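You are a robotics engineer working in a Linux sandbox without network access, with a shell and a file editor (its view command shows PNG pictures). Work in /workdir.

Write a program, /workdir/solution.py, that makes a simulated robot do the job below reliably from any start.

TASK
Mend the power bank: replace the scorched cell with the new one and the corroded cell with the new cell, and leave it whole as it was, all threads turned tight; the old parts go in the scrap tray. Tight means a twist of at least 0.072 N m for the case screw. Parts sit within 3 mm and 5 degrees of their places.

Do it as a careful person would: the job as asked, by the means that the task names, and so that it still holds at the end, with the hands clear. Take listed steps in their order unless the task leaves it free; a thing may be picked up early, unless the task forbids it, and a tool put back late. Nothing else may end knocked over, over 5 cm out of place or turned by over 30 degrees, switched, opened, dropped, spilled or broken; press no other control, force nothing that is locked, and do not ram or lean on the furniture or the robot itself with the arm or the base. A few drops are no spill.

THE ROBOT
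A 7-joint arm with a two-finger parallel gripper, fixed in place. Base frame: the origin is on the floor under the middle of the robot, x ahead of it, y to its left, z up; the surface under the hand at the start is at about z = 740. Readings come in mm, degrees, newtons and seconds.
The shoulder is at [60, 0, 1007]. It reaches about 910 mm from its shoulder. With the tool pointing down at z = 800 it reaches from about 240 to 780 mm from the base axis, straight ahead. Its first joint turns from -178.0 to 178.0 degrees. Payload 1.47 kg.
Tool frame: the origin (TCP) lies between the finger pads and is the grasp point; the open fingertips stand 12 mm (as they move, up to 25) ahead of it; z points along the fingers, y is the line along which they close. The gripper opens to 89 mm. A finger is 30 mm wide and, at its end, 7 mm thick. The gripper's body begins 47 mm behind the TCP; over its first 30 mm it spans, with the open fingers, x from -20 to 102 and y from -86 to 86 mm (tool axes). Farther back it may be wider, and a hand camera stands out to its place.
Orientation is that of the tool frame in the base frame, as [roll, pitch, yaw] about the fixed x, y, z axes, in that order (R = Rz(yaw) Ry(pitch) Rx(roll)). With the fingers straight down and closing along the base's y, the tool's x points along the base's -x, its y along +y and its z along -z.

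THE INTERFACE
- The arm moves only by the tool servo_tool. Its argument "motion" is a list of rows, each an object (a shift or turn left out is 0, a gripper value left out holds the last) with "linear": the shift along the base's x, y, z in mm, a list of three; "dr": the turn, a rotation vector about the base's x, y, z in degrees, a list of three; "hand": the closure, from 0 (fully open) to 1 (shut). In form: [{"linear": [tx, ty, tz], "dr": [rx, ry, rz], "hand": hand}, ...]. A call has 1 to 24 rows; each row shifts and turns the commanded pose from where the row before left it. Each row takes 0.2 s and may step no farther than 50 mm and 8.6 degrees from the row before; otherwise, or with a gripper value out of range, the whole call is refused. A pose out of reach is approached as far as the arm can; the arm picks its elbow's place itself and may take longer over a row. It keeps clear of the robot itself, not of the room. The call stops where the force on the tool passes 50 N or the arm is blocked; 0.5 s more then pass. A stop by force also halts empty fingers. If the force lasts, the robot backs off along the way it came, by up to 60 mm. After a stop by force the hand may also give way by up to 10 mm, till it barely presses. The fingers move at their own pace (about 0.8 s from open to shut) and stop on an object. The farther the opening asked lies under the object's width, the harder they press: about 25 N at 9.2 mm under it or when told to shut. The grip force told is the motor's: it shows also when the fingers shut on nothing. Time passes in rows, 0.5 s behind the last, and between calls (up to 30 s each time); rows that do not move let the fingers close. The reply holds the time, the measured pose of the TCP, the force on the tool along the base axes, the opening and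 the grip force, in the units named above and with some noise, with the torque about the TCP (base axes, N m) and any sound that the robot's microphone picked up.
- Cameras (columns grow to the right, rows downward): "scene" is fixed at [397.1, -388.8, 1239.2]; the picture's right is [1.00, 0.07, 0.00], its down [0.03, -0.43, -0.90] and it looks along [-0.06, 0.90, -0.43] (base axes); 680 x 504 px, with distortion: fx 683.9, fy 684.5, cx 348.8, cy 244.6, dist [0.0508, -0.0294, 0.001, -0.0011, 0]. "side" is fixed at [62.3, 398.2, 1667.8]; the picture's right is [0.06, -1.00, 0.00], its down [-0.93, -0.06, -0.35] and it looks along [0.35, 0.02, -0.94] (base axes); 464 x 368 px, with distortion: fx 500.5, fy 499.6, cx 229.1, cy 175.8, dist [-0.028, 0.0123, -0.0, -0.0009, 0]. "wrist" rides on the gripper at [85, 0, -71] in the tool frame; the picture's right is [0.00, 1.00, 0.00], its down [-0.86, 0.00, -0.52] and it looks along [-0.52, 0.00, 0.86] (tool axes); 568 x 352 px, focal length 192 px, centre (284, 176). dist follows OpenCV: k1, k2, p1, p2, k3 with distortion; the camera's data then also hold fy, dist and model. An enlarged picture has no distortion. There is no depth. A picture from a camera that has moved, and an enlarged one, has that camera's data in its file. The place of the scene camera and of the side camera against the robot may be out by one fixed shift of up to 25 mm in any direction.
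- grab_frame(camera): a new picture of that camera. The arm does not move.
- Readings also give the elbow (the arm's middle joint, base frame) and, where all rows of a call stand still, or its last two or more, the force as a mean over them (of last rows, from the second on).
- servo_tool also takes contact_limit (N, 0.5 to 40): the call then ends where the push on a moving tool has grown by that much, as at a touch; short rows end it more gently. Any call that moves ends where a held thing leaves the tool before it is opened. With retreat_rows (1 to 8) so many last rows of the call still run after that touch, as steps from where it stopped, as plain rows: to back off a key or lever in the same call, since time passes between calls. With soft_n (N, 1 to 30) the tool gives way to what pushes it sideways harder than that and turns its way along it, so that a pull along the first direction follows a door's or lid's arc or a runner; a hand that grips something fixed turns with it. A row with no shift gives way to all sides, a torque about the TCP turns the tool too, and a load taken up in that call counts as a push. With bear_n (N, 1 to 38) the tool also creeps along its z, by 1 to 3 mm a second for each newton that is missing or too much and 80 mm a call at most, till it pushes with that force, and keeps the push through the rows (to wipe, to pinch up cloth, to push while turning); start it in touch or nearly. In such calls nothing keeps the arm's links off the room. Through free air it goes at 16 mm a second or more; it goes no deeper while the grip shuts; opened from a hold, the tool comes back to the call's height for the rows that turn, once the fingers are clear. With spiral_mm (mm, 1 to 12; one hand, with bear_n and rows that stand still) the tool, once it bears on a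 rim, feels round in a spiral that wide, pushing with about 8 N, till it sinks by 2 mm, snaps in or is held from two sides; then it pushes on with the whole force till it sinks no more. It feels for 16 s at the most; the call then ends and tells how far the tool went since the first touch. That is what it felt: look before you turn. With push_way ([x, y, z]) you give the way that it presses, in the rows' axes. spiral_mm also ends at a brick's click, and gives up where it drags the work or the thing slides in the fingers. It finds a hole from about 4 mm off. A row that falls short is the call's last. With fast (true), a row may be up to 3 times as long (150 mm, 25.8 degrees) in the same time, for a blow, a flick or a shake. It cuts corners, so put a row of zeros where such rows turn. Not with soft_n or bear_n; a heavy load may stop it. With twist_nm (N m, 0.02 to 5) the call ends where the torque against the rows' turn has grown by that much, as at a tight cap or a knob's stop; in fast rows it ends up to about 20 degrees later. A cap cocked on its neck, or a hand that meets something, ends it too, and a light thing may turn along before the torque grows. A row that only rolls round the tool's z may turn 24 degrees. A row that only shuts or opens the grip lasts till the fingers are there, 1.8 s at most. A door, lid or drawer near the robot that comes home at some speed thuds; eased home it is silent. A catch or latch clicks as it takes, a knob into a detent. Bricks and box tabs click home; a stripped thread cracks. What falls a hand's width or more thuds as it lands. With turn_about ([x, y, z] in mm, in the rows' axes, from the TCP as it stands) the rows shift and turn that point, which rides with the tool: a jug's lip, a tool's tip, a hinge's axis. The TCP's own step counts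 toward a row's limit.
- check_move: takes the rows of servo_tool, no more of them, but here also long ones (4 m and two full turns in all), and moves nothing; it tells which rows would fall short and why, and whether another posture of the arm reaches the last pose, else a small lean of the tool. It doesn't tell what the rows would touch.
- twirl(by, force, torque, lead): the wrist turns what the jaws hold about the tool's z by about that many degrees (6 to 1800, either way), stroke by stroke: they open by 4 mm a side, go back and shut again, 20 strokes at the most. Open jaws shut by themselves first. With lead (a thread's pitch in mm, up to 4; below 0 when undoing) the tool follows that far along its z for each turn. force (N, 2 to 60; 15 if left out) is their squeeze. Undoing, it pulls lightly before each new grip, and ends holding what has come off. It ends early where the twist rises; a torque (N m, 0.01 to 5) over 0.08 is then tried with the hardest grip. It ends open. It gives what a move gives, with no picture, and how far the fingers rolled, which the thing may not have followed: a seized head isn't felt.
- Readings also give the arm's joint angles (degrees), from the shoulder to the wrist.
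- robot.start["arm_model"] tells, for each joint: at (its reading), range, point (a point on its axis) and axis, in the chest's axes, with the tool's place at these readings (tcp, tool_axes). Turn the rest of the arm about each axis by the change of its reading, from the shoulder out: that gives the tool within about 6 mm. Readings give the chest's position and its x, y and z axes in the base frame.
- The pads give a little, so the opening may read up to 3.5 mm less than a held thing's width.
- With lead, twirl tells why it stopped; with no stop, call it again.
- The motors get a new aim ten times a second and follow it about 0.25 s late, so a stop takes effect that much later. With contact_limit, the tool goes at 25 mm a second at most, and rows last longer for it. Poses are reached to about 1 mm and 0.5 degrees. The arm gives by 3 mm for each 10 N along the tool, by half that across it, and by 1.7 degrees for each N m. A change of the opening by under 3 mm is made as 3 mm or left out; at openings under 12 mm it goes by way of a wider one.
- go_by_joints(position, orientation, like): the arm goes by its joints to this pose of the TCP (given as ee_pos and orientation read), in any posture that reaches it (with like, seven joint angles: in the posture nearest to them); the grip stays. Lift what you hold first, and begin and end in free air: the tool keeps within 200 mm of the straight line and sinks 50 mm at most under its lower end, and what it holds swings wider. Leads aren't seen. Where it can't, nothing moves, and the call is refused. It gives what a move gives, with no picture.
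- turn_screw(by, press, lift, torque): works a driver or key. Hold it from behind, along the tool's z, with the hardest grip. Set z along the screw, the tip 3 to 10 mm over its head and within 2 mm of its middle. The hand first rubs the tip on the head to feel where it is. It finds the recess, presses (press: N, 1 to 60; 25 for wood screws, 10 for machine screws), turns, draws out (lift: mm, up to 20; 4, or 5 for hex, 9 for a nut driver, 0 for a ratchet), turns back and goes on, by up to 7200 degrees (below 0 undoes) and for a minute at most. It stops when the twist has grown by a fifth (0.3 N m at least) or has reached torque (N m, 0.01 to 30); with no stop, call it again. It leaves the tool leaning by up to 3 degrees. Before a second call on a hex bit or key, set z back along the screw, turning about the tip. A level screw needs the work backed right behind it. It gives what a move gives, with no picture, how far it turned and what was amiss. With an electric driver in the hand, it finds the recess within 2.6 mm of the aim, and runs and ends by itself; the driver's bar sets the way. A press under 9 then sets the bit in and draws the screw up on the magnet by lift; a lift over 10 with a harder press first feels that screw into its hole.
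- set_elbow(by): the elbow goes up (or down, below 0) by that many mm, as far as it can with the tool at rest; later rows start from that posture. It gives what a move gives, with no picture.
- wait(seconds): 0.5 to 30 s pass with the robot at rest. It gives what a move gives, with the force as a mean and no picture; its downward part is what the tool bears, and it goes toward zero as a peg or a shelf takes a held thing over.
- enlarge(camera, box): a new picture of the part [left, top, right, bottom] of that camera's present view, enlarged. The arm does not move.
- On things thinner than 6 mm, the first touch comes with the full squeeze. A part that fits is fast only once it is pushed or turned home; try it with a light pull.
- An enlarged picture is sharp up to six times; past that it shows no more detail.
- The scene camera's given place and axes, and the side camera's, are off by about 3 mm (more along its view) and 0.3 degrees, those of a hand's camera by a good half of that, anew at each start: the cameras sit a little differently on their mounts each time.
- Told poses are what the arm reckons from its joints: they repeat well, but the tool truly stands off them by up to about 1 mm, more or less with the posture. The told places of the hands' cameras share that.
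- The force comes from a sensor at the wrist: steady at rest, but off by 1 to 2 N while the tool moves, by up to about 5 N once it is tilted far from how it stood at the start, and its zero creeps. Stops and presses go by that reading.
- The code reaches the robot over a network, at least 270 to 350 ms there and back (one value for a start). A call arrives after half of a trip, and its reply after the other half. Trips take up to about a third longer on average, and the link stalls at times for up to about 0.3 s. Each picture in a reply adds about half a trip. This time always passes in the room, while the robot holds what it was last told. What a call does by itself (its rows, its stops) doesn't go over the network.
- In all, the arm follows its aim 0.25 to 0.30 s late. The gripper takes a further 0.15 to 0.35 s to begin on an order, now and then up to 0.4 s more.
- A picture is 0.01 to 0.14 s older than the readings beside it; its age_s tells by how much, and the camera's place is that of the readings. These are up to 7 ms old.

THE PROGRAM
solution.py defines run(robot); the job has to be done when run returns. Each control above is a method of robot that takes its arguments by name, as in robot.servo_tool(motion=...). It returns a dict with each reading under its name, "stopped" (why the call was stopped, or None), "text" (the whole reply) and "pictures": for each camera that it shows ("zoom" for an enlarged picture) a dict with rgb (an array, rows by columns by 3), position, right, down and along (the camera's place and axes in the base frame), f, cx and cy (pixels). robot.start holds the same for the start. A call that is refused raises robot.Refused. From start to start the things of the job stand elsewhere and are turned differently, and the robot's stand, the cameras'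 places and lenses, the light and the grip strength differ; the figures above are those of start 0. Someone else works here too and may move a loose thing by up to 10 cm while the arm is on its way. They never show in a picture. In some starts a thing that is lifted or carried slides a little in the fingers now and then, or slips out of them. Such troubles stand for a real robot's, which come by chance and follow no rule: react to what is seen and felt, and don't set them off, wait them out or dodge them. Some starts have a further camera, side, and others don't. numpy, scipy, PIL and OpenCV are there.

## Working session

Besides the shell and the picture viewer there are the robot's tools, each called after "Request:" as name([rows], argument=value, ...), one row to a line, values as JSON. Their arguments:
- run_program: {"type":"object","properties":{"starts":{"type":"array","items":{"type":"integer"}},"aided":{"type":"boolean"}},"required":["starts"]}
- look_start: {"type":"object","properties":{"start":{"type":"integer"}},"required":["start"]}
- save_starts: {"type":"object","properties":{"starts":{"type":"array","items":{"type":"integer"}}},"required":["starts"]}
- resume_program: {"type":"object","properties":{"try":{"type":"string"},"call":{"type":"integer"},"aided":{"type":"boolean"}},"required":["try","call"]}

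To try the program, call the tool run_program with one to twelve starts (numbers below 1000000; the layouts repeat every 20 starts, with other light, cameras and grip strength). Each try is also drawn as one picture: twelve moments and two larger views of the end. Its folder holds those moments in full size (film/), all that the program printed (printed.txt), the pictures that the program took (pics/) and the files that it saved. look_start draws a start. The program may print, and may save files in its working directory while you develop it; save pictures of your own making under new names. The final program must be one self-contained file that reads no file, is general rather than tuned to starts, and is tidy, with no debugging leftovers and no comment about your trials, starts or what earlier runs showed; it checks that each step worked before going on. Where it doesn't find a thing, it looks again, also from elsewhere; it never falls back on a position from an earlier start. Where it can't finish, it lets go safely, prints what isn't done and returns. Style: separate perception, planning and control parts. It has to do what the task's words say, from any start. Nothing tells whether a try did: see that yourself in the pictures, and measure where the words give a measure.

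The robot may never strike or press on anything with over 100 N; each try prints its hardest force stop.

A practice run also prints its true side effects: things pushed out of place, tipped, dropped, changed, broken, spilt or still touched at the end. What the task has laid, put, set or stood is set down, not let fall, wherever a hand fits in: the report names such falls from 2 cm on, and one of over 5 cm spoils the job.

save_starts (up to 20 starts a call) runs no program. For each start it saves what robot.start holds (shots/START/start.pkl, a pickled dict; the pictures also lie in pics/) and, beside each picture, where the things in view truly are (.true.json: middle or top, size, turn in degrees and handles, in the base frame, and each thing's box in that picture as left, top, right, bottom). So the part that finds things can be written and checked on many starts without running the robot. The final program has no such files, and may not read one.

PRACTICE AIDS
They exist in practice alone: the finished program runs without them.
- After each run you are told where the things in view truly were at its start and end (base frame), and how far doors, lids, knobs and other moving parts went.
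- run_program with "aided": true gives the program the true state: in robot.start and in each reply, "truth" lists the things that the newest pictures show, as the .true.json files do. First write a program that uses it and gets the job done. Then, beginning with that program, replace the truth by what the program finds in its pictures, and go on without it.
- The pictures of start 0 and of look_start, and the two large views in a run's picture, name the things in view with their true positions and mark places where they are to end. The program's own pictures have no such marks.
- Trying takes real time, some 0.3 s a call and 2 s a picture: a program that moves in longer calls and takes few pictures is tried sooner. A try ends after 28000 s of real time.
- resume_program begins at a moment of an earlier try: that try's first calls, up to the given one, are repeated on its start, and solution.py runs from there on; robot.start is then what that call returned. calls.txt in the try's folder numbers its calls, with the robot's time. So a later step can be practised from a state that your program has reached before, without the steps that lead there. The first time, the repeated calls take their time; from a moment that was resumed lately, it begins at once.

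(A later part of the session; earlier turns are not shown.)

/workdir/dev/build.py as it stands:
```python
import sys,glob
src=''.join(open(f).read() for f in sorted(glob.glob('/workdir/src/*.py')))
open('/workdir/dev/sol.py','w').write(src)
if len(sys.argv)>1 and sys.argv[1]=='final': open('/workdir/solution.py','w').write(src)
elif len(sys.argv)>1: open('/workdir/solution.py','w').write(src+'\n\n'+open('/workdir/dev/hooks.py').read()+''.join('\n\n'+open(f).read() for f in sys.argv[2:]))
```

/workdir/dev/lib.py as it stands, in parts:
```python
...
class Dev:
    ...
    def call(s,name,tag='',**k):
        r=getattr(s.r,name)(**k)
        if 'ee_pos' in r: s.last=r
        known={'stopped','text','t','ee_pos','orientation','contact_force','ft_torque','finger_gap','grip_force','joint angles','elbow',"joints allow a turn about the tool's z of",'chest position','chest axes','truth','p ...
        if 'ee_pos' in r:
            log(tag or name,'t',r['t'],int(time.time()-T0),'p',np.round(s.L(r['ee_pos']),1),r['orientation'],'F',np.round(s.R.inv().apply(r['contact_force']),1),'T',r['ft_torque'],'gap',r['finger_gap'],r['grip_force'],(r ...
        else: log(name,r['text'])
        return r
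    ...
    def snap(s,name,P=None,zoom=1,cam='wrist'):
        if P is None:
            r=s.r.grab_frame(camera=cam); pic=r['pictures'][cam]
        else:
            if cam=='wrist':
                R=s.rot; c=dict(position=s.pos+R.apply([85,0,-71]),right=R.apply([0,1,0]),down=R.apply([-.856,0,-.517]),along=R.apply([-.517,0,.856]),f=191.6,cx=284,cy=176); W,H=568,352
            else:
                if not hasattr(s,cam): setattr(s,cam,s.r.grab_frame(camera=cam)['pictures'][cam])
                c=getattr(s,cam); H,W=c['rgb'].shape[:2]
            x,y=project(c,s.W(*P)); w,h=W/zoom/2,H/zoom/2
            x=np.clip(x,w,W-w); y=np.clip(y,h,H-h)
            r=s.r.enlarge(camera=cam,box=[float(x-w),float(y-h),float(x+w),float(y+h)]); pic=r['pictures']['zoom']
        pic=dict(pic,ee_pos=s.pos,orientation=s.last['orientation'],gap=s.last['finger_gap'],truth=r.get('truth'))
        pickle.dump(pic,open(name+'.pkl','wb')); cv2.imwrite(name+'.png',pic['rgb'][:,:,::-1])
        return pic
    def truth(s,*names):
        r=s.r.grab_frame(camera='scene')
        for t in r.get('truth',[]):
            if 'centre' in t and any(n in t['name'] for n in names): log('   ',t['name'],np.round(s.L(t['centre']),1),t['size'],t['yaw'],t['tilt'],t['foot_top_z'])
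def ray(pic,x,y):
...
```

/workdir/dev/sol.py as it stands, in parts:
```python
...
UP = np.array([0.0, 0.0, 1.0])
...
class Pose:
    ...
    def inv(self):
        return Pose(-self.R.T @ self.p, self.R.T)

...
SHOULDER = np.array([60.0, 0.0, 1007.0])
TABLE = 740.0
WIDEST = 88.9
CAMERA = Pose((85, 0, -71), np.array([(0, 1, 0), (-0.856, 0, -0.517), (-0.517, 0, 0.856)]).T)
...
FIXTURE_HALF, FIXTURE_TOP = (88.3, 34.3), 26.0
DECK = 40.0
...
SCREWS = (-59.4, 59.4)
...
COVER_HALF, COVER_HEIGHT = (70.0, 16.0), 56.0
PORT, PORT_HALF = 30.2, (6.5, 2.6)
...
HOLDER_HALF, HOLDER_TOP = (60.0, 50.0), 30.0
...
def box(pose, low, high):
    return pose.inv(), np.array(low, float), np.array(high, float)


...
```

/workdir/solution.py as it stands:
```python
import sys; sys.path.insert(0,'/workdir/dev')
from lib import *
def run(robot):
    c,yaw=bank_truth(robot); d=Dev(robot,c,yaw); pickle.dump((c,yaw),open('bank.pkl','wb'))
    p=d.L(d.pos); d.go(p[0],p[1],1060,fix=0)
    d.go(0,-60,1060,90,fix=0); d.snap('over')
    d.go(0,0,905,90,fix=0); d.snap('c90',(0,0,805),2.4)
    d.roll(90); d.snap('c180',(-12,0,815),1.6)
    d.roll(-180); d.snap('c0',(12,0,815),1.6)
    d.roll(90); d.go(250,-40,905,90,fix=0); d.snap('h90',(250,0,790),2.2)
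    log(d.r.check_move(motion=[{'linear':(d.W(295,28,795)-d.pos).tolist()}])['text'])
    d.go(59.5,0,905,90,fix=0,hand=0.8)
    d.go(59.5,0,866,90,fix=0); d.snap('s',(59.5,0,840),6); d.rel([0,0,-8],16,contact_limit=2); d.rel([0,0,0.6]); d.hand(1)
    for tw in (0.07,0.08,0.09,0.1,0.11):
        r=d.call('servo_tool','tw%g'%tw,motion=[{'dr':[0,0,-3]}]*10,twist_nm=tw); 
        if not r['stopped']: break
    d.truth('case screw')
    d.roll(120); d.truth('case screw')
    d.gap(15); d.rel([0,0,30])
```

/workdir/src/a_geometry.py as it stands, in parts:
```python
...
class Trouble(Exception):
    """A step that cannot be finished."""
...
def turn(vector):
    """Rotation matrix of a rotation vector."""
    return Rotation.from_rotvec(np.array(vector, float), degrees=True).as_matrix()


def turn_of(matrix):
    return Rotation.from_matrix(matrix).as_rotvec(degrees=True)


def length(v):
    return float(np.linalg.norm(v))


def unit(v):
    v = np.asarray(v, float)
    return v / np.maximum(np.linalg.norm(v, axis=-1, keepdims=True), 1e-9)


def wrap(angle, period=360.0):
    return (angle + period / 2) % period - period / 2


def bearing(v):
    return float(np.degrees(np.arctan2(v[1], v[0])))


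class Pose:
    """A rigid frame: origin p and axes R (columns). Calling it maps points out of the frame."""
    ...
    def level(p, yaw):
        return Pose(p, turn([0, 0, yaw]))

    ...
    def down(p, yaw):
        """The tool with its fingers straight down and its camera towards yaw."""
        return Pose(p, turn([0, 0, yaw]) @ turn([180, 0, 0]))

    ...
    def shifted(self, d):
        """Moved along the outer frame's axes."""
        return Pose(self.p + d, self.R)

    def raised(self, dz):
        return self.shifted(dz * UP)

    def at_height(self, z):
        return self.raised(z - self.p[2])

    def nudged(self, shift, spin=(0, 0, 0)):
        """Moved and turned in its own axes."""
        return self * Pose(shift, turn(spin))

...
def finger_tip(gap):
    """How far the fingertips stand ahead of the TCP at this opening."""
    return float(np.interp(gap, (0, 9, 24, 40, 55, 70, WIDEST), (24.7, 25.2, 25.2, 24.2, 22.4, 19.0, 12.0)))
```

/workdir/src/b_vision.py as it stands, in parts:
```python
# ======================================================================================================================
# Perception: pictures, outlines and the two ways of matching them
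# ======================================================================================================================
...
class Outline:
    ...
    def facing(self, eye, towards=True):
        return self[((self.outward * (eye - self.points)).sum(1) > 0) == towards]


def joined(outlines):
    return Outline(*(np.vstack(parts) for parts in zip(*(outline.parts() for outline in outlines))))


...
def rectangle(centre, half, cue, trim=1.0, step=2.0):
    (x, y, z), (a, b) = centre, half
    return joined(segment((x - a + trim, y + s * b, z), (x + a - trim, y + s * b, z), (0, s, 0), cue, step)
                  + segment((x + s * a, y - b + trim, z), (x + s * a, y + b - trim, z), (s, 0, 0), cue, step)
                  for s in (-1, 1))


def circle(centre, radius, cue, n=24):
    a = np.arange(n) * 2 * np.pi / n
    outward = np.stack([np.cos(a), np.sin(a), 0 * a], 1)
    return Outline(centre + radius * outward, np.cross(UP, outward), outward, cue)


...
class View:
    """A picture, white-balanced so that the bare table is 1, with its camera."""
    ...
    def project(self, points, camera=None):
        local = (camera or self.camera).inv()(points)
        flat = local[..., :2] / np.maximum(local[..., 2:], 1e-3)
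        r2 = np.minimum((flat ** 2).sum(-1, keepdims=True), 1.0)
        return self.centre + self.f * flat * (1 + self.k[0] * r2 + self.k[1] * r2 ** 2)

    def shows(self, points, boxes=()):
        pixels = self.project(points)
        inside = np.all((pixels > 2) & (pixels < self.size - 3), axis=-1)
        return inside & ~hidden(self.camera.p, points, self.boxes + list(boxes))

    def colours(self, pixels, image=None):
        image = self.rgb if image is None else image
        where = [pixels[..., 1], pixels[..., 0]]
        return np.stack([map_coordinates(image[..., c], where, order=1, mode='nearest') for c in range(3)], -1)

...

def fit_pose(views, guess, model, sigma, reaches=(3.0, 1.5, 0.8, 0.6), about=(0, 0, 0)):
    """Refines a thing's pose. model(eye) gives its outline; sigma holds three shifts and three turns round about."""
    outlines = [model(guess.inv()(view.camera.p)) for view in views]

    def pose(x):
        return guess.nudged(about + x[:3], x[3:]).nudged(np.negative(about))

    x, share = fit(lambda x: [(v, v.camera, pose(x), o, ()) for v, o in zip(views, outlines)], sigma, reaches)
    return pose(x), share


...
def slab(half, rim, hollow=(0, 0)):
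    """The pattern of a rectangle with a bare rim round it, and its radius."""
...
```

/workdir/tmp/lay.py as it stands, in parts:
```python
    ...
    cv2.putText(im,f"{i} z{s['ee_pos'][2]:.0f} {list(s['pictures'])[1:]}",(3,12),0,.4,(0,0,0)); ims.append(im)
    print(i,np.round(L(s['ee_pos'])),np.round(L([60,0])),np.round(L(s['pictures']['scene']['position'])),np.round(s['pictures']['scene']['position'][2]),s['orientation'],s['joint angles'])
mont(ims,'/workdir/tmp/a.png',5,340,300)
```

```bash
cd /workdir/src && cat > c_finders.py <<'E'
# ======================================================================================================================
# Perception: the things of the job
# ======================================================================================================================

LEVEL = 0.02  # sigma of what a thing's support does not let change


def fixture_candidates(views):
    """Places that look like the blue fixture in far pictures, the likeliest first."""
    places = [place for view in views for place in search(
        view, (*SHOULDER[:2], TABLE + 18), 800, 'blue', *slab(FIXTURE_HALF, 40), 6.0, range(0, 180, 15), 2)]
    backed = [(sum(s for s, other in places if length(other.p - pose.p) < 70) + score, pose) for score, pose in places]
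    chosen = []
    for score, pose in sorted(backed, key=lambda place: -place[0]):
        if score > 0.2 and all(length(other.p - pose.p) > 100 for other in chosen):
            chosen.append(pose)
    return chosen


def fixture_outline(eye):
    return rectangle((0, 0, FIXTURE_TOP), FIXTURE_HALF, 'blue', 2, 3).facing(eye, False)


def closed_bank(frame):
    return [box(frame, (-71, -17, FIXTURE_TOP - 5), (71, 17, DECK + COVER_HEIGHT + 1))]


def find_fixture(view, near):
    """The bank's frame from a picture taken above it, with y away from the robot, or None."""
    (score, pose), = search(view, (*near[:2], TABLE + FIXTURE_TOP), 200, 'blue', *slab(FIXTURE_HALF, 12, (78, 22)))
    if score < 0.4:
        return None
    away = pose.R[:, 1] @ (pose.p - SHOULDER) > 0
    frame = pose.at_height(TABLE).nudged((0, 0, 0), (0, 0, 0 if away else 180))
    outline = fixture_outline(frame.inv()(view.camera.p))

    def moved(x):
        return frame.nudged((x[0], x[1], 0), (0, 0, x[2]))

    x, share = fit(lambda x: [(view, view.camera, moved(x), outline, closed_bank(frame))], (9, 9, 5), (8, 5, 4))
    return moved(x) if share > 0.5 else None


def table_white(view, frame):
    """The colour of the bare table round the fixture."""
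    points = frame(rectangle((0, 0, 0), np.add(FIXTURE_HALF, 45), 'any', step=4).points)
    return np.median(view.colours(view.project(points[view.shows(points)]), view.raw), axis=0)


def cover_outline(eye):
    top = COVER_HEIGHT
    ports = joined(rectangle((s * PORT, 0, top), PORT_HALF, 'dark', 0.8, 1) for s in (-1, 1))
    return ports + rectangle((0, 0, top), COVER_HALF, 'any', 5, 3)


def calibrate(views, frame, height_sigma):
    """Fits the hand camera's mount, the fixture and the case together, to pictures from several sides.

    Returns the mount's error, the fixture's frame, the case's frame and the share of edges met.
    """
    outlines = [fixture_outline(frame.inv()(view.camera.p)) for view in views]
    top = cover_outline(None)

    def frames(x):
        fixture = frame.nudged(x[6:9], (0, 0, x[9]))
        return fixture, fixture.nudged((x[10], x[11], 0), (0, 0, x[12]))

    def place(x):
        fixture, case = frames(x)
        placed = []
        for view, outline in zip(views, outlines):
            camera = view.told.nudged(x[:3], x[3:6])
            placed += [(view, camera, fixture, outline, closed_bank(case)),
                       (view, camera, case.raised(DECK), top, ())]
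        return placed

    x, share = fit(place, (3, 3, 3, 0.3, 0.3, 0.3, 4, 4, height_sigma, 1, 1, 1, 0.5), (6, 4, 2, 1, 0.6))
    return (x[:6], *frames(x), share)


def holder_outline(eye):
    return rectangle((0, 0, HOLDER_TOP), HOLDER_HALF, 'dark', 2, 3).facing(eye, False)


def find_holder(view, frame):
    """The dark block that holds the new cells and the screwdriver, or None."""
    (score, pose), = search(view, frame((0, 0, HOLDER_TOP)), 380, 'dark', *slab(HOLDER_HALF, 15), 4.0)
    if score < 0.4:
        return None
    return Pose.level((*pose.p[:2], frame.p[2]), frame.yaw + wrap(pose.yaw - frame.yaw, 180))


E
cat > d_planning.py <<'E'
# ======================================================================================================================
# Planning
# ======================================================================================================================

def wrist_after(wrist, start, goal):
    """The last joint's angle once the tool has gone from start to goal the way round that keeps it nearest 0."""
    swing = wrap(bearing(goal.p - SHOULDER) - bearing(start.p - SHOULDER))
    return wrap(wrist + swing - (goal.yaw - start.yaw))


def route(start, goal, wrist, step):
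    """Poses on the straight line to goal, no more than step apart, and the last joint's angle at the end."""
    end = wrist_after(wrist, start, goal)
    spin = wrist + wrap(bearing(goal.p - SHOULDER) - bearing(start.p - SHOULDER)) - end
    lean = turn_of(turn([0, 0, -spin]) @ goal.R @ start.R.T)
    way = goal.p - start.p
    n = int(np.ceil(max(1, length(way) / step, (abs(spin) + length(lean)) / 8)))
    return [Pose(start.p + t * way, turn([0, 0, t * spin]) @ turn(t * lean) @ start.R)
            for t in np.arange(1, n + 1) / n], end


def camera_over(point, yaw, z):
    """The upright tool pose at height z that has its camera straight over the point."""
    return Pose.down((*point[:2], z), yaw).nudged((-CAMERA.p[0], 0, 0))


def within(point, radius):
    """The point, drawn in to this distance from the shoulder's axis."""
    out = (point - SHOULDER) * [1, 1, 0]
    return point - unit(out) * max(0.0, length(out) - radius)


E
cat > e_control.py <<'E'
# ======================================================================================================================
# Control
# ======================================================================================================================

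class Arm:
    """Moves the tool. tool is its measured pose, aim the pose that its last order stands for."""

    def __init__(self, robot):
        self.robot = robot
        self.read(robot.start)
        self.forget_aim()

    def read(self, reply):
        self.tool = Pose(reply['ee_pos'], Rotation.from_euler('xyz', reply['orientation'], degrees=True).as_matrix())
        self.gap = reply['finger_gap']
        self.force = np.array(reply['contact_force'])
        self.torque = np.array(reply['ft_torque'])
        self.wrist = reply['joint angles'][6]
        self.stopped = reply.get('stopped')

    def call(self, name, **arguments):
        reply = getattr(self.robot, name)(**arguments)
        self.read(reply)
        return reply

    def forget_aim(self):
        self.aim, self.readings = self.tool, 1

    def learn_aim(self):
        """Averages the joints' sticking out of aim; in free air only."""
        if length(self.tool.p - self.aim.p) > 2.5:
            return self.forget_aim()
        self.readings = min(self.readings + 1, 4)
        self.aim = Pose(self.aim.p + (self.tool.p - self.aim.p) / self.readings,
                        turn(turn_of(self.tool.R @ self.aim.R.T) / self.readings) @ self.aim.R)

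    def follow(self, poses, gap=None, **options):
        """Runs one row for each pose. Returns whether it got through."""
        rows = []
        for pose in poses:
            shift, spin = np.round(pose.p - self.aim.p, 1), np.round(turn_of(pose.R @ self.aim.R.T), 1)
            self.aim = Pose(self.aim.p + shift, turn(spin) @ self.aim.R)
            rows.append({'linear': shift.tolist(), 'dr': spin.tolist()})
        if gap is not None:
            rows[0]['hand'] = float(np.clip(1 - gap / WIDEST, 0, 1))
        for first in range(0, len(rows), 24):
            self.call('servo_tool', motion=rows[first:first + 24], **options)
            if self.stopped:
                self.forget_aim()
                return False
        return True

    def move(self, *goals, step=35.0, gap=None, **options):
        """Goes through the goals in straight lines, in free air. Returns whether it got through."""
        poses, wrist = [self.aim], self.wrist
        for goal in goals:
            more, wrist = route(poses[-1], goal, wrist, step)
            poses += more + [goal]
        done = self.follow(poses[1:], gap, **options)
        if done:
            self.learn_aim()
        return done

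    def settle(self, goal, tolerance=0.3, tries=8):
        """Comes to rest at goal. The joints stick, so each new try begins with a short way up and out."""
        for k in range(tries):
            if length(self.tool.p - goal.p) < tolerance * (1 + k / tries):
                break
            self.move(goal.shifted(turn([0, 0, 137 * k]) @ (2.5, 0, 3 + k % 3)), goal)

    def feel(self, way, force=2.5, step=0.6, **options):
        """Goes slowly along way till something pushes back. Returns whether something did."""
        poses, _ = route(self.aim, self.aim.shifted(way), self.wrist, step)
        return not self.follow(poses, contact_limit=force, **options)

    def roll(self, angle, rise=0.0, step=23.5, **options):
        """Turns the tool round its own axis, anticlockwise seen from above. Returns whether it got through."""
        n = int(np.ceil(abs(angle) / step))
        return self.follow([self.aim.nudged((0, 0, -t * rise), (0, 0, -t * angle))
                            for t in np.arange(1, n + 1) / n], **options)

    def open(self, gap):
        self.call('servo_tool', motion=[{'hand': float(np.clip(1 - gap / WIDEST, 0, 1))}])

    def shut(self):
        """Shuts the fingers and returns the width of what they hold."""
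        self.open(0)
        return self.gap

    def rest(self):
        """The steady force on the tool."""
        self.call('wait', seconds=0.5)
        return self.force


class Eyes:
    """Takes pictures with the hand camera and knows how its mount and its colours are off."""

    SIZE, FOCAL = np.array([568.0, 352.0]), 192.0

    def __init__(self, arm):
        self.arm = arm
        self.mount = np.zeros(6)
        self.white = None

    def view(self, picture):
        return View(picture, self.white, self.mount, self.arm.tool, self.arm.gap)

    def wide(self):
        return self.view(self.arm.robot.grab_frame(camera='wrist')['pictures']['wrist'])

    def close(self, points, margin=6.0):
        """A picture enlarged to the points."""
        local = (self.arm.tool * CAMERA).inv()(points).reshape(-1, 3)
        depth = np.maximum(local[:, 2:], 20)
        low = self.SIZE / 2 + self.FOCAL * ((local[:, :2] - margin) / depth).min(0)
        high = self.SIZE / 2 + self.FOCAL * ((local[:, :2] + margin) / depth).max(0)
        half = self.SIZE / 2 * np.clip(((high - low) / self.SIZE).max(), 1 / 6, 1)
        if half[0] > 0.45 * self.SIZE[0]:
            return self.wide()
        middle = np.clip((low + high) / 2, half, self.SIZE - half)
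        reply = self.arm.robot.enlarge(camera='wrist', box=[*(middle - half).tolist(), *(middle + half).tolist()])
        return self.view(reply['pictures']['zoom'])

    def far(self):
        """New pictures of the fixed cameras."""
        names = [name for name in self.arm.robot.start['pictures'] if name in ('scene', 'side')]
        return [View(self.arm.robot.grab_frame(camera=name)['pictures'][name]) for name in names]


E
cat > f_job.py <<'E'
# ======================================================================================================================
# The job
# ======================================================================================================================

LOOKOUT = TABLE + 335  # TCP height at which the hand is over everything on the table
TRAVEL = TABLE + 170   # TCP height at which the empty fingers pass over the parts and the screwdriver


def corners(pose, half, z):
    return pose([(sx * half[0], sy * half[1], z) for sx in (-1, 1) for sy in (-1, 1)])


class Job:
    def __init__(self, robot):
        self.robot = robot
        self.arm = Arm(robot)
        self.eyes = Eyes(self.arm)

    def over(self, x, y, z, yaw, frame=None):
        """The upright tool at a place given in the case's frame."""
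        return (frame or self.case) * Pose.down((x, y, z), yaw)

    def go(self, goal, height=TRAVEL, **options):
        """Up, across and down to goal."""
        top = max(height, goal.p[2])
        start = self.arm.aim
        stops = [start.at_height(top)] if start.p[2] < top - 1 else []
        stops += [goal.at_height(top)] if goal.p[2] < top - 1 else []
        return self.arm.move(*stops, goal, **options)

    def locate(self):
        """Finds the fixture: from the fixed cameras first, then from above."""
        def places():
            yield from (pose.p for pose in fixture_candidates(self.eyes.far() + [self.eyes.wide()]))
            yield from (SHOULDER + turn([0, 0, a]) @ (480, 0, 0) for a in (30, -10, 70, -50))

        for near in places():
            near = within(near, 600)
            self.go(camera_over(near, bearing(near - SHOULDER), LOOKOUT), LOOKOUT)
            view = self.eyes.wide()
            frame = find_fixture(view, near)
            if frame:
                self.eyes.white = table_white(view, frame)
                self.fixture = self.case = frame
                return
        raise Trouble('the power bank is not to be found')

    def measure(self):
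        """Calibrates the hand camera on the closed bank and feels the height of the cover."""
        self.go(self.over(0, -70, LOOKOUT - TABLE, 90), LOOKOUT)
        self.overview = self.eyes.wide()
        views = []
        for yaw in (90, 180, 0):
            self.go(self.over(0, 0, TRAVEL - TABLE, yaw))
            views.append(self.eyes.close(np.vstack([corners(self.case, FIXTURE_HALF, FIXTURE_TOP),
                                                    corners(self.case, COVER_HALF, DECK + COVER_HEIGHT)])))
        self.eyes.mount, self.fixture, self.case, share = calibrate(views, self.fixture, 3.0)
        top = DECK + COVER_HEIGHT + finger_tip(15)
        self.go(self.over(0, 0, top + 10, 90), gap=15)
        self.arm.feel(-20 * UP)
        felt = self.fixture.at_height(self.arm.tool.p[2] - top)
        self.arm.move(self.arm.aim.raised(10))
        self.eyes.mount, self.fixture, self.case, share = calibrate(views, felt, LEVEL)


def run(robot):
    job = Job(robot)
    job.locate()
    job.measure()
E
cat > ../dev/hooks.py <<'E'
import sys as _sys, pickle as _pickle, time as _time, os as _os, traceback as _tb
np.set_printoptions(suppress=True, precision=2, linewidth=220)
_LOG = open('log.txt', 'a'); _S = {'n': 0, 'pic': 0, 'job': None, 't': 0}
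def log(*a): print(*a, file=_LOG, flush=True)
def _frame():
    return getattr(_S['job'], 'fixture', None) or Pose()
def loc(p):
    if isinstance(p, Pose):
        q = _frame().inv() * p; up = q.R[:, 2] * np.sign(q.R[2, 2])
        return f"{np.round(q.p, 2)} y{q.yaw:.1f} t{np.round(np.degrees(up[:2]), 1)}"
    return np.round(_frame().inv()(p), 2)
def _who(skip=2):
    f = _sys._getframe(skip); names = []
    while f and len(names) < 9:
        if not f.f_code.co_name.startswith(('_', '<')): names.append(f.f_code.co_name)
        f = f.f_back
    names = [n for n in names if n not in ('call', 'follow', 'run', 'fit_pose', 'mend')]
    return '<'.join(names[:3])
class _Robot:
    def __init__(s, r): s._r = r; s.start = r.start; s.Refused = r.Refused
    def __getattr__(s, name):
        def _call(**k):
            r = getattr(s._r, name)(**k); _S['n'] += 1
            known = {'stopped','text','t','ee_pos','orientation','contact_force','ft_torque','finger_gap','grip_force','joint angles','elbow',"joints allow a turn about the tool's z of",'chest position','chest axes','truth','pictures'}
            if 'ee_pos' in r and name not in ('grab_frame', 'enlarge'):
                tool = Pose(r['ee_pos'], Rotation.from_euler('xyz', r['orientation'], degrees=True).as_matrix()); _S['t'] = r['t']
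                log(f"#{_S['n']} {r['t']:.0f}s {_who()}", loc(tool), 'F', np.round(_frame().R.T @ r['contact_force'], 1), 'T', np.round(_frame().R.T @ r['ft_torque'], 3).tolist(), 'g', r['finger_gap'], r['grip_force'], 'q7', round(r['joint angles'][6]),
                    ('STOP ' + r['stopped'][:100]) if r['stopped'] else '', {a: b for a, b in r.items() if a not in known and not a.startswith('stopped')} or '')
            elif name == 'check_move': log(f"#{_S['n']} check", r['text'][:200].replace('\n', ' '))
            _S['reply'] = r
            return r
        return _call
_view_init = View.__init__
def _vi(self, picture, white=None, mount=np.zeros(6), tool=None, gap=None):
    _view_init(self, picture, white, mount, tool, gap); _S['pic'] += 1; self.name = f"v{_S['pic']:03d}"
    j = _S['job']; state = {k: (v.p, v.R) for k, v in (j.__dict__.items() if j else ()) if isinstance(v, Pose)}
    _pickle.dump(dict(picture=dict(picture), white=white, mount=mount, tool=tool and (tool.p, tool.R), gap=gap, state=state, who=_who()), open(self.name + '.pkl', 'wb'))
    log(f"  #{_S['n']} pic", self.name, _who(), 'f', round(self.f), self.size)
View.__init__ = _vi
_fit0 = fit
def fit(place, sigma, reaches=(3.0, 1.5, 0.8, 0.6), start=None):
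    x, share = _fit0(place, sigma, reaches, start); ims = {}
    for view, camera, pose, outline, boxes in place(x):
        im = ims.setdefault(view.name, np.clip(view.rgb * 150, 0, 255).astype(np.uint8)[:, :, ::-1].copy())
        P = pose(outline.points)
        for p in view.project(P[view.shows(P, boxes)], camera): cv2.circle(im, tuple(np.round(p * 16).astype(int)), 8, (0, 0, 255), -1, cv2.LINE_AA, 4)
    for n, im in ims.items(): cv2.imwrite(f"{n}_{_who().split('<')[0]}.jpg", im)
    log('  fit', _who(), list(ims), 'x', x, 'share %.2f' % share)
    return x, share
_search0 = search
def search(view, *a, **k):
    r = _search0(view, *a, **k); log('  search', _who(), view.name, [(round(s, 2), loc(p)) for s, p in r]); return r
_job_init = Job.__init__
def _ji(self, robot): _S['job'] = self; _job_init(self, robot)
Job.__init__ = _ji
def truth(*names):
    r = _S['job'].robot._r.grab_frame(camera='scene'); _S['n'] += 1
    for t in r.get('truth', []):
        if 'centre' in t and any(n in t['name'] for n in names): log('   TRUTH', t['name'], loc(t['centre']), t['size'], t['yaw'], t['tilt'], t['foot_top_z'])
_run0 = run
def run(robot):
    try: _run0(_Robot(robot))
    except Exception: log(_tb.format_exc()); print(_tb.format_exc()[-600:])
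    log('END', _S['t'])
E
cat > ../dev/x1.py <<'E'
def _run0(robot):
    job = Job(robot); arm = job.arm; eyes = job.eyes
    job.locate(); job.measure()
    log('FIX', job.fixture.p, job.fixture.yaw, 'case', loc(job.case), 'mount', eyes.mount)
    for sx in SCREWS:
        job.go(job.over(sx, 0, 126, 90), 135, gap=15); eyes.close(job.case((sx, 0, 98)), 20)
    job.go(job.over(0, 0, 170, 90), gap=WIDEST)
    holder = find_holder(job.overview, job.fixture); log('HOLDER', holder and loc(holder))
    job.go(job.over(0, -75, 175, 90, holder)); eyes.close(np.vstack([corners(holder, HOLDER_HALF, 30), holder((0, 30, 100))]), 10)
    job.go(job.over(0, -55, 150, 90, holder), gap=WIDEST); eyes.close(holder((0, 30, 95)), 30)
    job.go(job.over(-30, 0, 150, 180, holder)); eyes.close(holder([(0, 30, 100), (0, 30, 30)]), 25)
    job.go(job.over(0, -30, 150, 180, holder)); eyes.close(holder([(-30, -28, 70), (30, -28, 30)]), 15)
    r = robot.enlarge(camera='wrist', box=[260, 0, 320, 250]); log('ZOOMSHAPE', r['pictures']['zoom']['rgb'].shape, r['pictures']['zoom']['f'])
    truth('screwdriver', 'cell')
E
cd /workdir && python3 dev/build.py dev dev/x1.py && python3 -c "import ast;ast.parse(open('solution.py').read())"
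```

```text
(no output)
```

Request:
run_program(starts=[0,1,2,5,6,9,10,12,14,15,16,18], aided=true)

```text
start 0: the program ran to its end; ended at 53 s after 31 calls; force stops 0; side effects: none; picture: runs/015_start0/film.png
truly, at the start (base frame, mm): lower case middle [378.0, 364.0, 789.0], turned -45.0 degrees; circuit board middle [378.0, 364.0, 824.0], turned -45.0 degrees; top cover middle [378.0, 364.0, 808.0], turned -45.0 degrees; cell middle [514.0, 189.0, 776.0], turned -45.0 degrees; cell middle [557.0, 146.0, 776.0], turned -45.0 degrees; case screw middle [336.0, 406.0, 833.0], turned -45.0 degrees; case screw middle [420.0, 322.0, 833.0], turned -45.0 degrees; scrap tray top [215.0, 542.0, 742.0], turned -50.0 degrees; stubby screwdriver middle [578.0, 214.0, 792.0], turned -3.0 degrees; leaflet middle [504.0, 634.0, 873.0], turned -46.0 degrees; scrap tray middle [215.0, 542.0, 755.0], turned -50.0 degrees
truly, at the end (base frame, mm): lower case middle [378.0, 364.0, 789.0], turned -45.0 degrees; circuit board middle [378.0, 364.0, 824.0], turned -45.0 degrees; top cover middle [378.0, 364.0, 808.0], turned -45.0 degrees; cell middle [514.0, 189.0, 776.0], turned -45.0 degrees; cell middle [557.0, 146.0, 776.0], turned -45.0 degrees; case screw middle [336.0, 406.0, 833.0], turned -45.0 degrees; case screw middle [420.0, 322.0, 833.0], turned -45.0 degrees; scrap tray top [215.0, 542.0, 742.0], turned -50.0 degrees; stubby screwdriver middle [578.0, 214.0, 792.0], turned -3.0 degrees

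start 1: the program ran to its end; ended at 55 s after 31 calls; force stops 0; side effects: none; picture: runs/015_start1/film.png
truly, at the start (base frame, mm): lower case middle [555.0, 329.0, 789.0], turned -45.0 degrees; circuit board middle [555.0, 329.0, 824.0], turned -45.0 degrees; top cover middle [555.0, 329.0, 808.0], turned -45.0 degrees; cell middle [691.0, 153.0, 776.0], turned -45.0 degrees; cell middle [733.0, 111.0, 776.0], turned -45.0 degrees; case screw middle [513.0, 371.0, 833.0], turned -45.0 degrees; case screw middle [597.0, 287.0, 833.0], turned -45.0 degrees; scrap tray top [437.0, 504.0, 742.0], turned -78.0 degrees; scrap tray middle [437.0, 504.0, 755.0], turned -78.0 degrees
truly, at the end (base frame, mm): lower case middle [555.0, 329.0, 789.0], turned -45.0 degrees; circuit board middle [555.0, 329.0, 824.0], turned -45.0 degrees; top cover middle [555.0, 329.0, 808.0], turned -45.0 degrees; cell middle [691.0, 153.0, 776.0], turned -45.0 degrees; cell middle [733.0, 111.0, 776.0], turned -45.0 degrees; case screw middle [513.0, 371.0, 833.0], turned -45.0 degrees; case screw middle [597.0, 287.0, 833.0], turned -45.0 degrees; scrap tray top [437.0, 504.0, 742.0], turned -78.0 degrees; stubby screwdriver middle [754.0, 178.0, 792.0], turned -3.0 degrees; leaflet middle [797.0, 518.0, 873.0], turned -52.0 degrees

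start 2: the program ran to its end; ended at 55 s after 31 calls; force stops 0; side effects: none; picture: runs/015_start2/film.png
truly, at the start (base frame, mm): lower case middle [378.0, 293.0, 789.0], turned -45.0 degrees; circuit board middle [378.0, 293.0, 824.0], turned -45.0 degrees; top cover middle [378.0, 293.0, 808.0], turned -45.0 degrees; cell middle [514.0, 118.0, 776.0], turned -45.0 degrees; cell middle [557.0, 76.0, 776.0], turned -45.0 degrees; case screw middle [336.0, 335.0, 833.0], turned -45.0 degrees; case screw middle [420.0, 251.0, 833.0], turned -45.0 degrees; scrap tray top [246.0, 516.0, 742.0], turned -57.0 degrees; stubby screwdriver middle [578.0, 143.0, 792.0], turned -3.0 degrees
truly, at the end (base frame, mm): lower case middle [378.0, 293.0, 789.0], turned -45.0 degrees; circuit board middle [378.0, 293.0, 824.0], turned -45.0 degrees; top cover middle [378.0, 293.0, 808.0], turned -45.0 degrees; cell middle [514.0, 118.0, 776.0], turned -45.0 degrees; cell middle [557.0, 76.0, 776.0], turned -45.0 degrees; case screw middle [336.0, 335.0, 833.0], turned -45.0 degrees; case screw middle [420.0, 251.0, 833.0], turned -45.0 degrees; scrap tray top [246.0, 516.0, 742.0], turned -57.0 degrees; stubby screwdriver middle [578.0, 143.0, 792.0], turned -3.0 degrees; leaflet middle [606.0, 507.0, 873.0], turned -25.0 degrees

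start 5: the program ran to its end; ended at 55 s after 31 calls; force stops 0; side effects: none; picture: runs/015_start5/film.png
truly, at the start (base frame, mm): lower case middle [449.0, 223.0, 789.0], turned -45.0 degrees; circuit board middle [449.0, 223.0, 824.0], turned -45.0 degrees; top cover middle [449.0, 223.0, 808.0], turned -45.0 degrees; cell middle [585.0, 47.0, 776.0], turned -45.0 degrees; cell middle [627.0, 5.0, 776.0], turned -45.0 degrees; case screw middle [407.0, 265.0, 833.0], turned -45.0 degrees; case screw middle [491.0, 181.0, 833.0], turned -45.0 degrees; scrap tray top [277.0, 476.0, 742.0], turned -65.0 degrees; stubby screwdriver middle [648.0, 72.0, 792.0], turned -3.0 degrees
truly, at the end (base frame, mm): lower case middle [449.0, 223.0, 789.0], turned -45.0 degrees; circuit board middle [449.0, 223.0, 824.0], turned -45.0 degrees; top cover middle [449.0, 223.0, 808.0], turned -45.0 degrees; cell middle [585.0, 47.0, 776.0], turned -45.0 degrees; cell middle [627.0, 5.0, 776.0], turned -45.0 degrees; case screw middle [491.0, 181.0, 833.0], turned -45.0 degrees; scrap tray top [277.0, 476.0, 742.0], turned -65.0 degrees; stubby screwdriver middle [648.0, 72.0, 792.0], turned -3.0 degrees; leaflet middle [666.0, 481.0, 873.0], turned -38.0 degrees

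start 6: the program ran to its end; ended at 57 s after 32 calls; force stops 0; side effects: none; picture: runs/015_start6/film.png
truly, at the start (base frame, mm): lower case middle [484.0, 258.0, 789.0], turned -45.0 degrees; circuit board middle [484.0, 258.0, 824.0], turned -45.0 degrees; top cover middle [484.0, 258.0, 808.0], turned -45.0 degrees; cell middle [620.0, 83.0, 776.0], turned -45.0 degrees; cell middle [663.0, 40.0, 776.0], turned -45.0 degrees; case screw middle [442.0, 300.0, 833.0], turned -45.0 degrees; case screw middle [526.0, 216.0, 833.0], turned -45.0 degrees; scrap tray top [297.0, 389.0, 742.0], turned -63.0 degrees; stubby screwdriver middle [684.0, 107.0, 792.0], turned -3.0 degrees
truly, at the end (base frame, mm): lower case middle [484.0, 258.0, 789.0], turned -45.0 degrees; circuit board middle [484.0, 258.0, 824.0], turned -45.0 degrees; top cover middle [484.0, 258.0, 808.0], turned -45.0 degrees; cell middle [620.0, 83.0, 776.0], turned -45.0 degrees; cell middle [663.0, 40.0, 776.0], turned -45.0 degrees; case screw middle [442.0, 300.0, 833.0], turned -45.0 degrees; case screw middle [527.0, 216.0, 833.0], turned -45.0 degrees; scrap tray top [297.0, 389.0, 742.0], turned -63.0 degrees; stubby screwdriver middle [684.0, 107.0, 792.0], turned -3.0 degrees; leaflet middle [700.0, 422.0, 873.0], turned -33.0 degrees

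start 9: the program ran to its end; ended at 54 s after 31 calls; force stops 0; side effects: none; picture: runs/015_start9/film.png
truly, at the start (base frame, mm): lower case middle [378.0, 293.0, 789.0], turned -45.0 degrees; circuit board middle [378.0, 293.0, 824.0], turned -45.0 degrees; top cover middle [378.0, 293.0, 808.0], turned -45.0 degrees; cell middle [514.0, 118.0, 776.0], turned -45.0 degrees; cell middle [557.0, 76.0, 776.0], turned -45.0 degrees; case screw middle [336.0, 335.0, 833.0], turned -45.0 degrees; case screw middle [420.0, 251.0, 833.0], turned -45.0 degrees; scrap tray top [171.0, 437.0, 742.0], turned -54.0 degrees; stubby screwdriver middle [578.0, 143.0, 792.0], turned -3.0 degrees
truly, at the end (base frame, mm): lower case middle [378.0, 293.0, 789.0], turned -45.0 degrees; circuit board middle [378.0, 293.0, 824.0], turned -45.0 degrees; top cover middle [378.0, 293.0, 808.0], turned -45.0 degrees; cell middle [514.0, 118.0, 776.0], turned -45.0 degrees; cell middle [557.0, 76.0, 776.0], turned -45.0 degrees; case screw middle [336.0, 335.0, 833.0], turned -45.0 degrees; case screw middle [420.0, 251.0, 833.0], turned -45.0 degrees; scrap tray top [171.0, 437.0, 742.0], turned -54.0 degrees; stubby screwdriver middle [578.0, 143.0, 792.0], turned -3.0 degrees

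start 10: the program ran to its end; ended at 54 s after 31 calls; force stops 0; side effects: none; picture: runs/015_start10/film.png
truly, at the start (base frame, mm): lower case middle [414.0, 399.0, 789.0], turned -45.0 degrees; circuit board middle [414.0, 399.0, 824.0], turned -45.0 degrees; top cover middle [414.0, 399.0, 808.0], turned -45.0 degrees; cell middle [549.0, 224.0, 776.0], turned -45.0 degrees; cell middle [592.0, 182.0, 776.0], turned -45.0 degrees; case screw middle [372.0, 442.0, 833.0], turned -45.0 degrees; case screw middle [456.0, 357.0, 833.0], turned -45.0 degrees; scrap tray top [331.0, 709.0, 742.0], turned -76.0 degrees
truly, at the end (base frame, mm): lower case middle [414.0, 399.0, 789.0], turned -45.0 degrees; circuit board middle [414.0, 399.0, 824.0], turned -45.0 degrees; top cover middle [414.0, 399.0, 808.0], turned -45.0 degrees; cell middle [549.0, 224.0, 776.0], turned -45.0 degrees; cell middle [592.0, 182.0, 776.0], turned -45.0 degrees; case screw middle [456.0, 357.0, 833.0], turned -45.0 degrees; scrap tray top [331.0, 709.0, 742.0], turned -76.0 degrees; stubby screwdriver middle [613.0, 249.0, 792.0], turned -3.0 degrees; leaflet middle [641.0, 562.0, 873.0], turned -48.0 degrees

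start 12: the program ran to its end; ended at 53 s after 31 calls; force stops 0; side effects: none; picture: runs/015_start12/film.png
truly, at the start (base frame, mm): lower case middle [425.0, -110.0, 789.0], turned -90.0 degrees; circuit board middle [425.0, -110.0, 824.0], turned -90.0 degrees; top cover middle [425.0, -110.0, 808.0], turned -90.0 degrees; cell middle [397.0, -330.0, 776.0], turned -90.0 degrees; cell middle [397.0, -390.0, 776.0], turned -90.0 degrees; case screw middle [425.0, -51.0, 833.0], turned -90.0 degrees; case screw middle [425.0, -170.0, 833.0], turned -90.0 degrees; scrap tray top [500.0, 202.0, 742.0], turned -118.0 degrees; stubby screwdriver middle [460.0, -357.0, 792.0], turned -48.0 degrees
truly, at the end (base frame, mm): lower case middle [425.0, -110.0, 789.0], turned -90.0 degrees; circuit board middle [425.0, -110.0, 824.0], turned -90.0 degrees; top cover middle [425.0, -110.0, 808.0], turned -90.0 degrees; cell middle [397.0, -330.0, 776.0], turned -90.0 degrees; cell middle [397.0, -390.0, 776.0], turned -90.0 degrees; case screw middle [425.0, -51.0, 833.0], turned -90.0 degrees; case screw middle [425.0, -170.0, 833.0], turned -90.0 degrees; scrap tray top [500.0, 202.0, 742.0], turned -118.0 degrees; stubby screwdriver middle [460.0, -357.0, 792.0], turned -48.0 degrees; leaflet middle [732.0, -102.0, 873.0], turned -86.0 degrees

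start 14: the program ran to its end; ended at 58 s after 32 calls; force stops 0; side effects: none; picture: runs/015_start14/film.png
truly, at the start (base frame, mm): lower case middle [425.0, -160.0, 789.0], turned -90.0 degrees; circuit board middle [425.0, -160.0, 824.0], turned -90.0 degrees; top cover middle [425.0, -160.0, 808.0], turned -90.0 degrees; cell middle [397.0, -380.0, 776.0], turned -90.0 degrees; cell middle [397.0, -440.0, 776.0], turned -90.0 degrees; case screw middle [425.0, -101.0, 833.0], turned -90.0 degrees; case screw middle [425.0, -220.0, 833.0], turned -90.0 degrees; scrap tray top [352.0, 66.0, 742.0], turned -107.0 degrees; scrap tray middle [352.0, 66.0, 755.0], turned -107.0 degrees; leaflet middle [637.0, -282.0, 873.0], turned -86.0 degrees
truly, at the end (base frame, mm): lower case middle [425.0, -160.0, 789.0], turned -90.0 degrees; circuit board middle [425.0, -160.0, 824.0], turned -90.0 degrees; top cover middle [425.0, -160.0, 808.0], turned -90.0 degrees; cell middle [397.0, -380.0, 776.0], turned -90.0 degrees; cell middle [397.0, -440.0, 776.0], turned -90.0 degrees; case screw middle [425.0, -101.0, 833.0], turned -90.0 degrees; case screw middle [425.0, -220.0, 833.0], turned -90.0 degrees; scrap tray top [352.0, 66.0, 742.0], turned -107.0 degrees; stubby screwdriver middle [460.0, -407.0, 792.0], turned -48.0 degrees; leaflet middle [637.0, -282.0, 873.0], turned -86.0 degrees

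start 15: the program ran to its end; ended at 56 s after 32 calls; force stops 0; side effects: none; picture: runs/015_start15/film.png
truly, at the start (base frame, mm): lower case middle [425.0, -10.0, 789.0], turned -90.0 degrees; circuit board middle [425.0, -10.0, 824.0], turned -90.0 degrees; top cover middle [425.0, -10.0, 808.0], turned -90.0 degrees; cell middle [397.0, -230.0, 776.0], turned -90.0 degrees; cell middle [397.0, -290.0, 776.0], turned -90.0 degrees; case screw middle [425.0, 49.0, 833.0], turned -90.0 degrees; case screw middle [425.0, -70.0, 833.0], turned -90.0 degrees; scrap tray top [530.0, 194.0, 742.0], turned -99.0 degrees; stubby screwdriver middle [460.0, -257.0, 792.0], turned -48.0 degrees
truly, at the end (base frame, mm): lower case middle [425.0, -10.0, 789.0], turned -90.0 degrees; circuit board middle [425.0, -10.0, 824.0], turned -90.0 degrees; top cover middle [425.0, -10.0, 808.0], turned -90.0 degrees; cell middle [397.0, -230.0, 776.0], turned -90.0 degrees; cell middle [397.0, -290.0, 776.0], turned -90.0 degrees; case screw middle [425.0, 49.0, 833.0], turned -90.0 degrees; case screw middle [425.0, -70.0, 833.0], turned -90.0 degrees; scrap tray top [530.0, 194.0, 742.0], turned -99.0 degrees; stubby screwdriver middle [460.0, -257.0, 792.0], turned -48.0 degrees; leaflet middle [727.0, 40.0, 873.0], turned -89.0 degrees

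start 16: the program ran to its end; ended at 52 s after 31 calls; force stops 0; side effects: none; picture: runs/015_start16/film.png
truly, at the start (base frame, mm): lower case middle [484.0, 258.0, 789.0], turned -45.0 degrees; circuit board middle [484.0, 258.0, 824.0], turned -45.0 degrees; top cover middle [484.0, 258.0, 808.0], turned -45.0 degrees; cell middle [620.0, 83.0, 776.0], turned -45.0 degrees; cell middle [663.0, 40.0, 776.0], turned -45.0 degrees; case screw middle [442.0, 300.0, 833.0], turned -45.0 degrees; case screw middle [526.0, 216.0, 833.0], turned -45.0 degrees; scrap tray top [302.0, 343.0, 742.0], turned -51.0 degrees; scrap tray middle [302.0, 343.0, 755.0], turned -51.0 degrees; stubby screwdriver middle [684.0, 107.0, 792.0], turned -3.0 degrees; leaflet middle [683.0, 391.0, 873.0], turned -55.0 degrees
truly, at the end (base frame, mm): lower case middle [485.0, 258.0, 789.0], turned -45.0 degrees; circuit board middle [485.0, 257.0, 824.0], turned -45.0 degrees; top cover middle [485.0, 258.0, 808.0], turned -45.0 degrees; cell middle [620.0, 83.0, 776.0], turned -45.0 degrees; cell middle [663.0, 40.0, 776.0], turned -45.0 degrees; case screw middle [443.0, 300.0, 833.0], turned -45.0 degrees; case screw middle [527.0, 216.0, 833.0], turned -45.0 degrees; scrap tray top [302.0, 343.0, 742.0], turned -51.0 degrees; stubby screwdriver middle [684.0, 107.0, 792.0], turned -3.0 degrees; leaflet middle [683.0, 391.0, 873.0], turned -55.0 degrees; scrap tray middle [302.0, 343.0, 755.0], turned -51.0 degrees

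start 18: the program ran to its end; ended at 54 s after 31 calls; force stops 0; side effects: none; picture: runs/015_start18/film.png
truly, at the start (base frame, mm): lower case middle [414.0, 329.0, 789.0], turned -45.0 degrees; circuit board middle [414.0, 329.0, 824.0], turned -45.0 degrees; top cover middle [414.0, 329.0, 808.0], turned -45.0 degrees; cell middle [549.0, 153.0, 776.0], turned -45.0 degrees; cell middle [592.0, 111.0, 776.0], turned -45.0 degrees; case screw middle [372.0, 371.0, 833.0], turned -45.0 degrees; case screw middle [456.0, 287.0, 833.0], turned -45.0 degrees; scrap tray top [303.0, 520.0, 742.0], turned -51.0 degrees; stubby screwdriver middle [613.0, 178.0, 792.0], turned -3.0 degrees
truly, at the end (base frame, mm): lower case middle [414.0, 329.0, 789.0], turned -45.0 degrees; circuit board middle [414.0, 329.0, 824.0], turned -45.0 degrees; top cover middle [414.0, 329.0, 808.0], turned -45.0 degrees; cell middle [549.0, 153.0, 776.0], turned -45.0 degrees; cell middle [592.0, 111.0, 776.0], turned -45.0 degrees; case screw middle [372.0, 371.0, 833.0], turned -45.0 degrees; case screw middle [456.0, 287.0, 833.0], turned -45.0 degrees; scrap tray top [303.0, 520.0, 742.0], turned -51.0 degrees; stubby screwdriver middle [613.0, 178.0, 792.0], turned -3.0 degrees; leaflet middle [580.0, 503.0, 873.0], turned -47.0 degrees
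```

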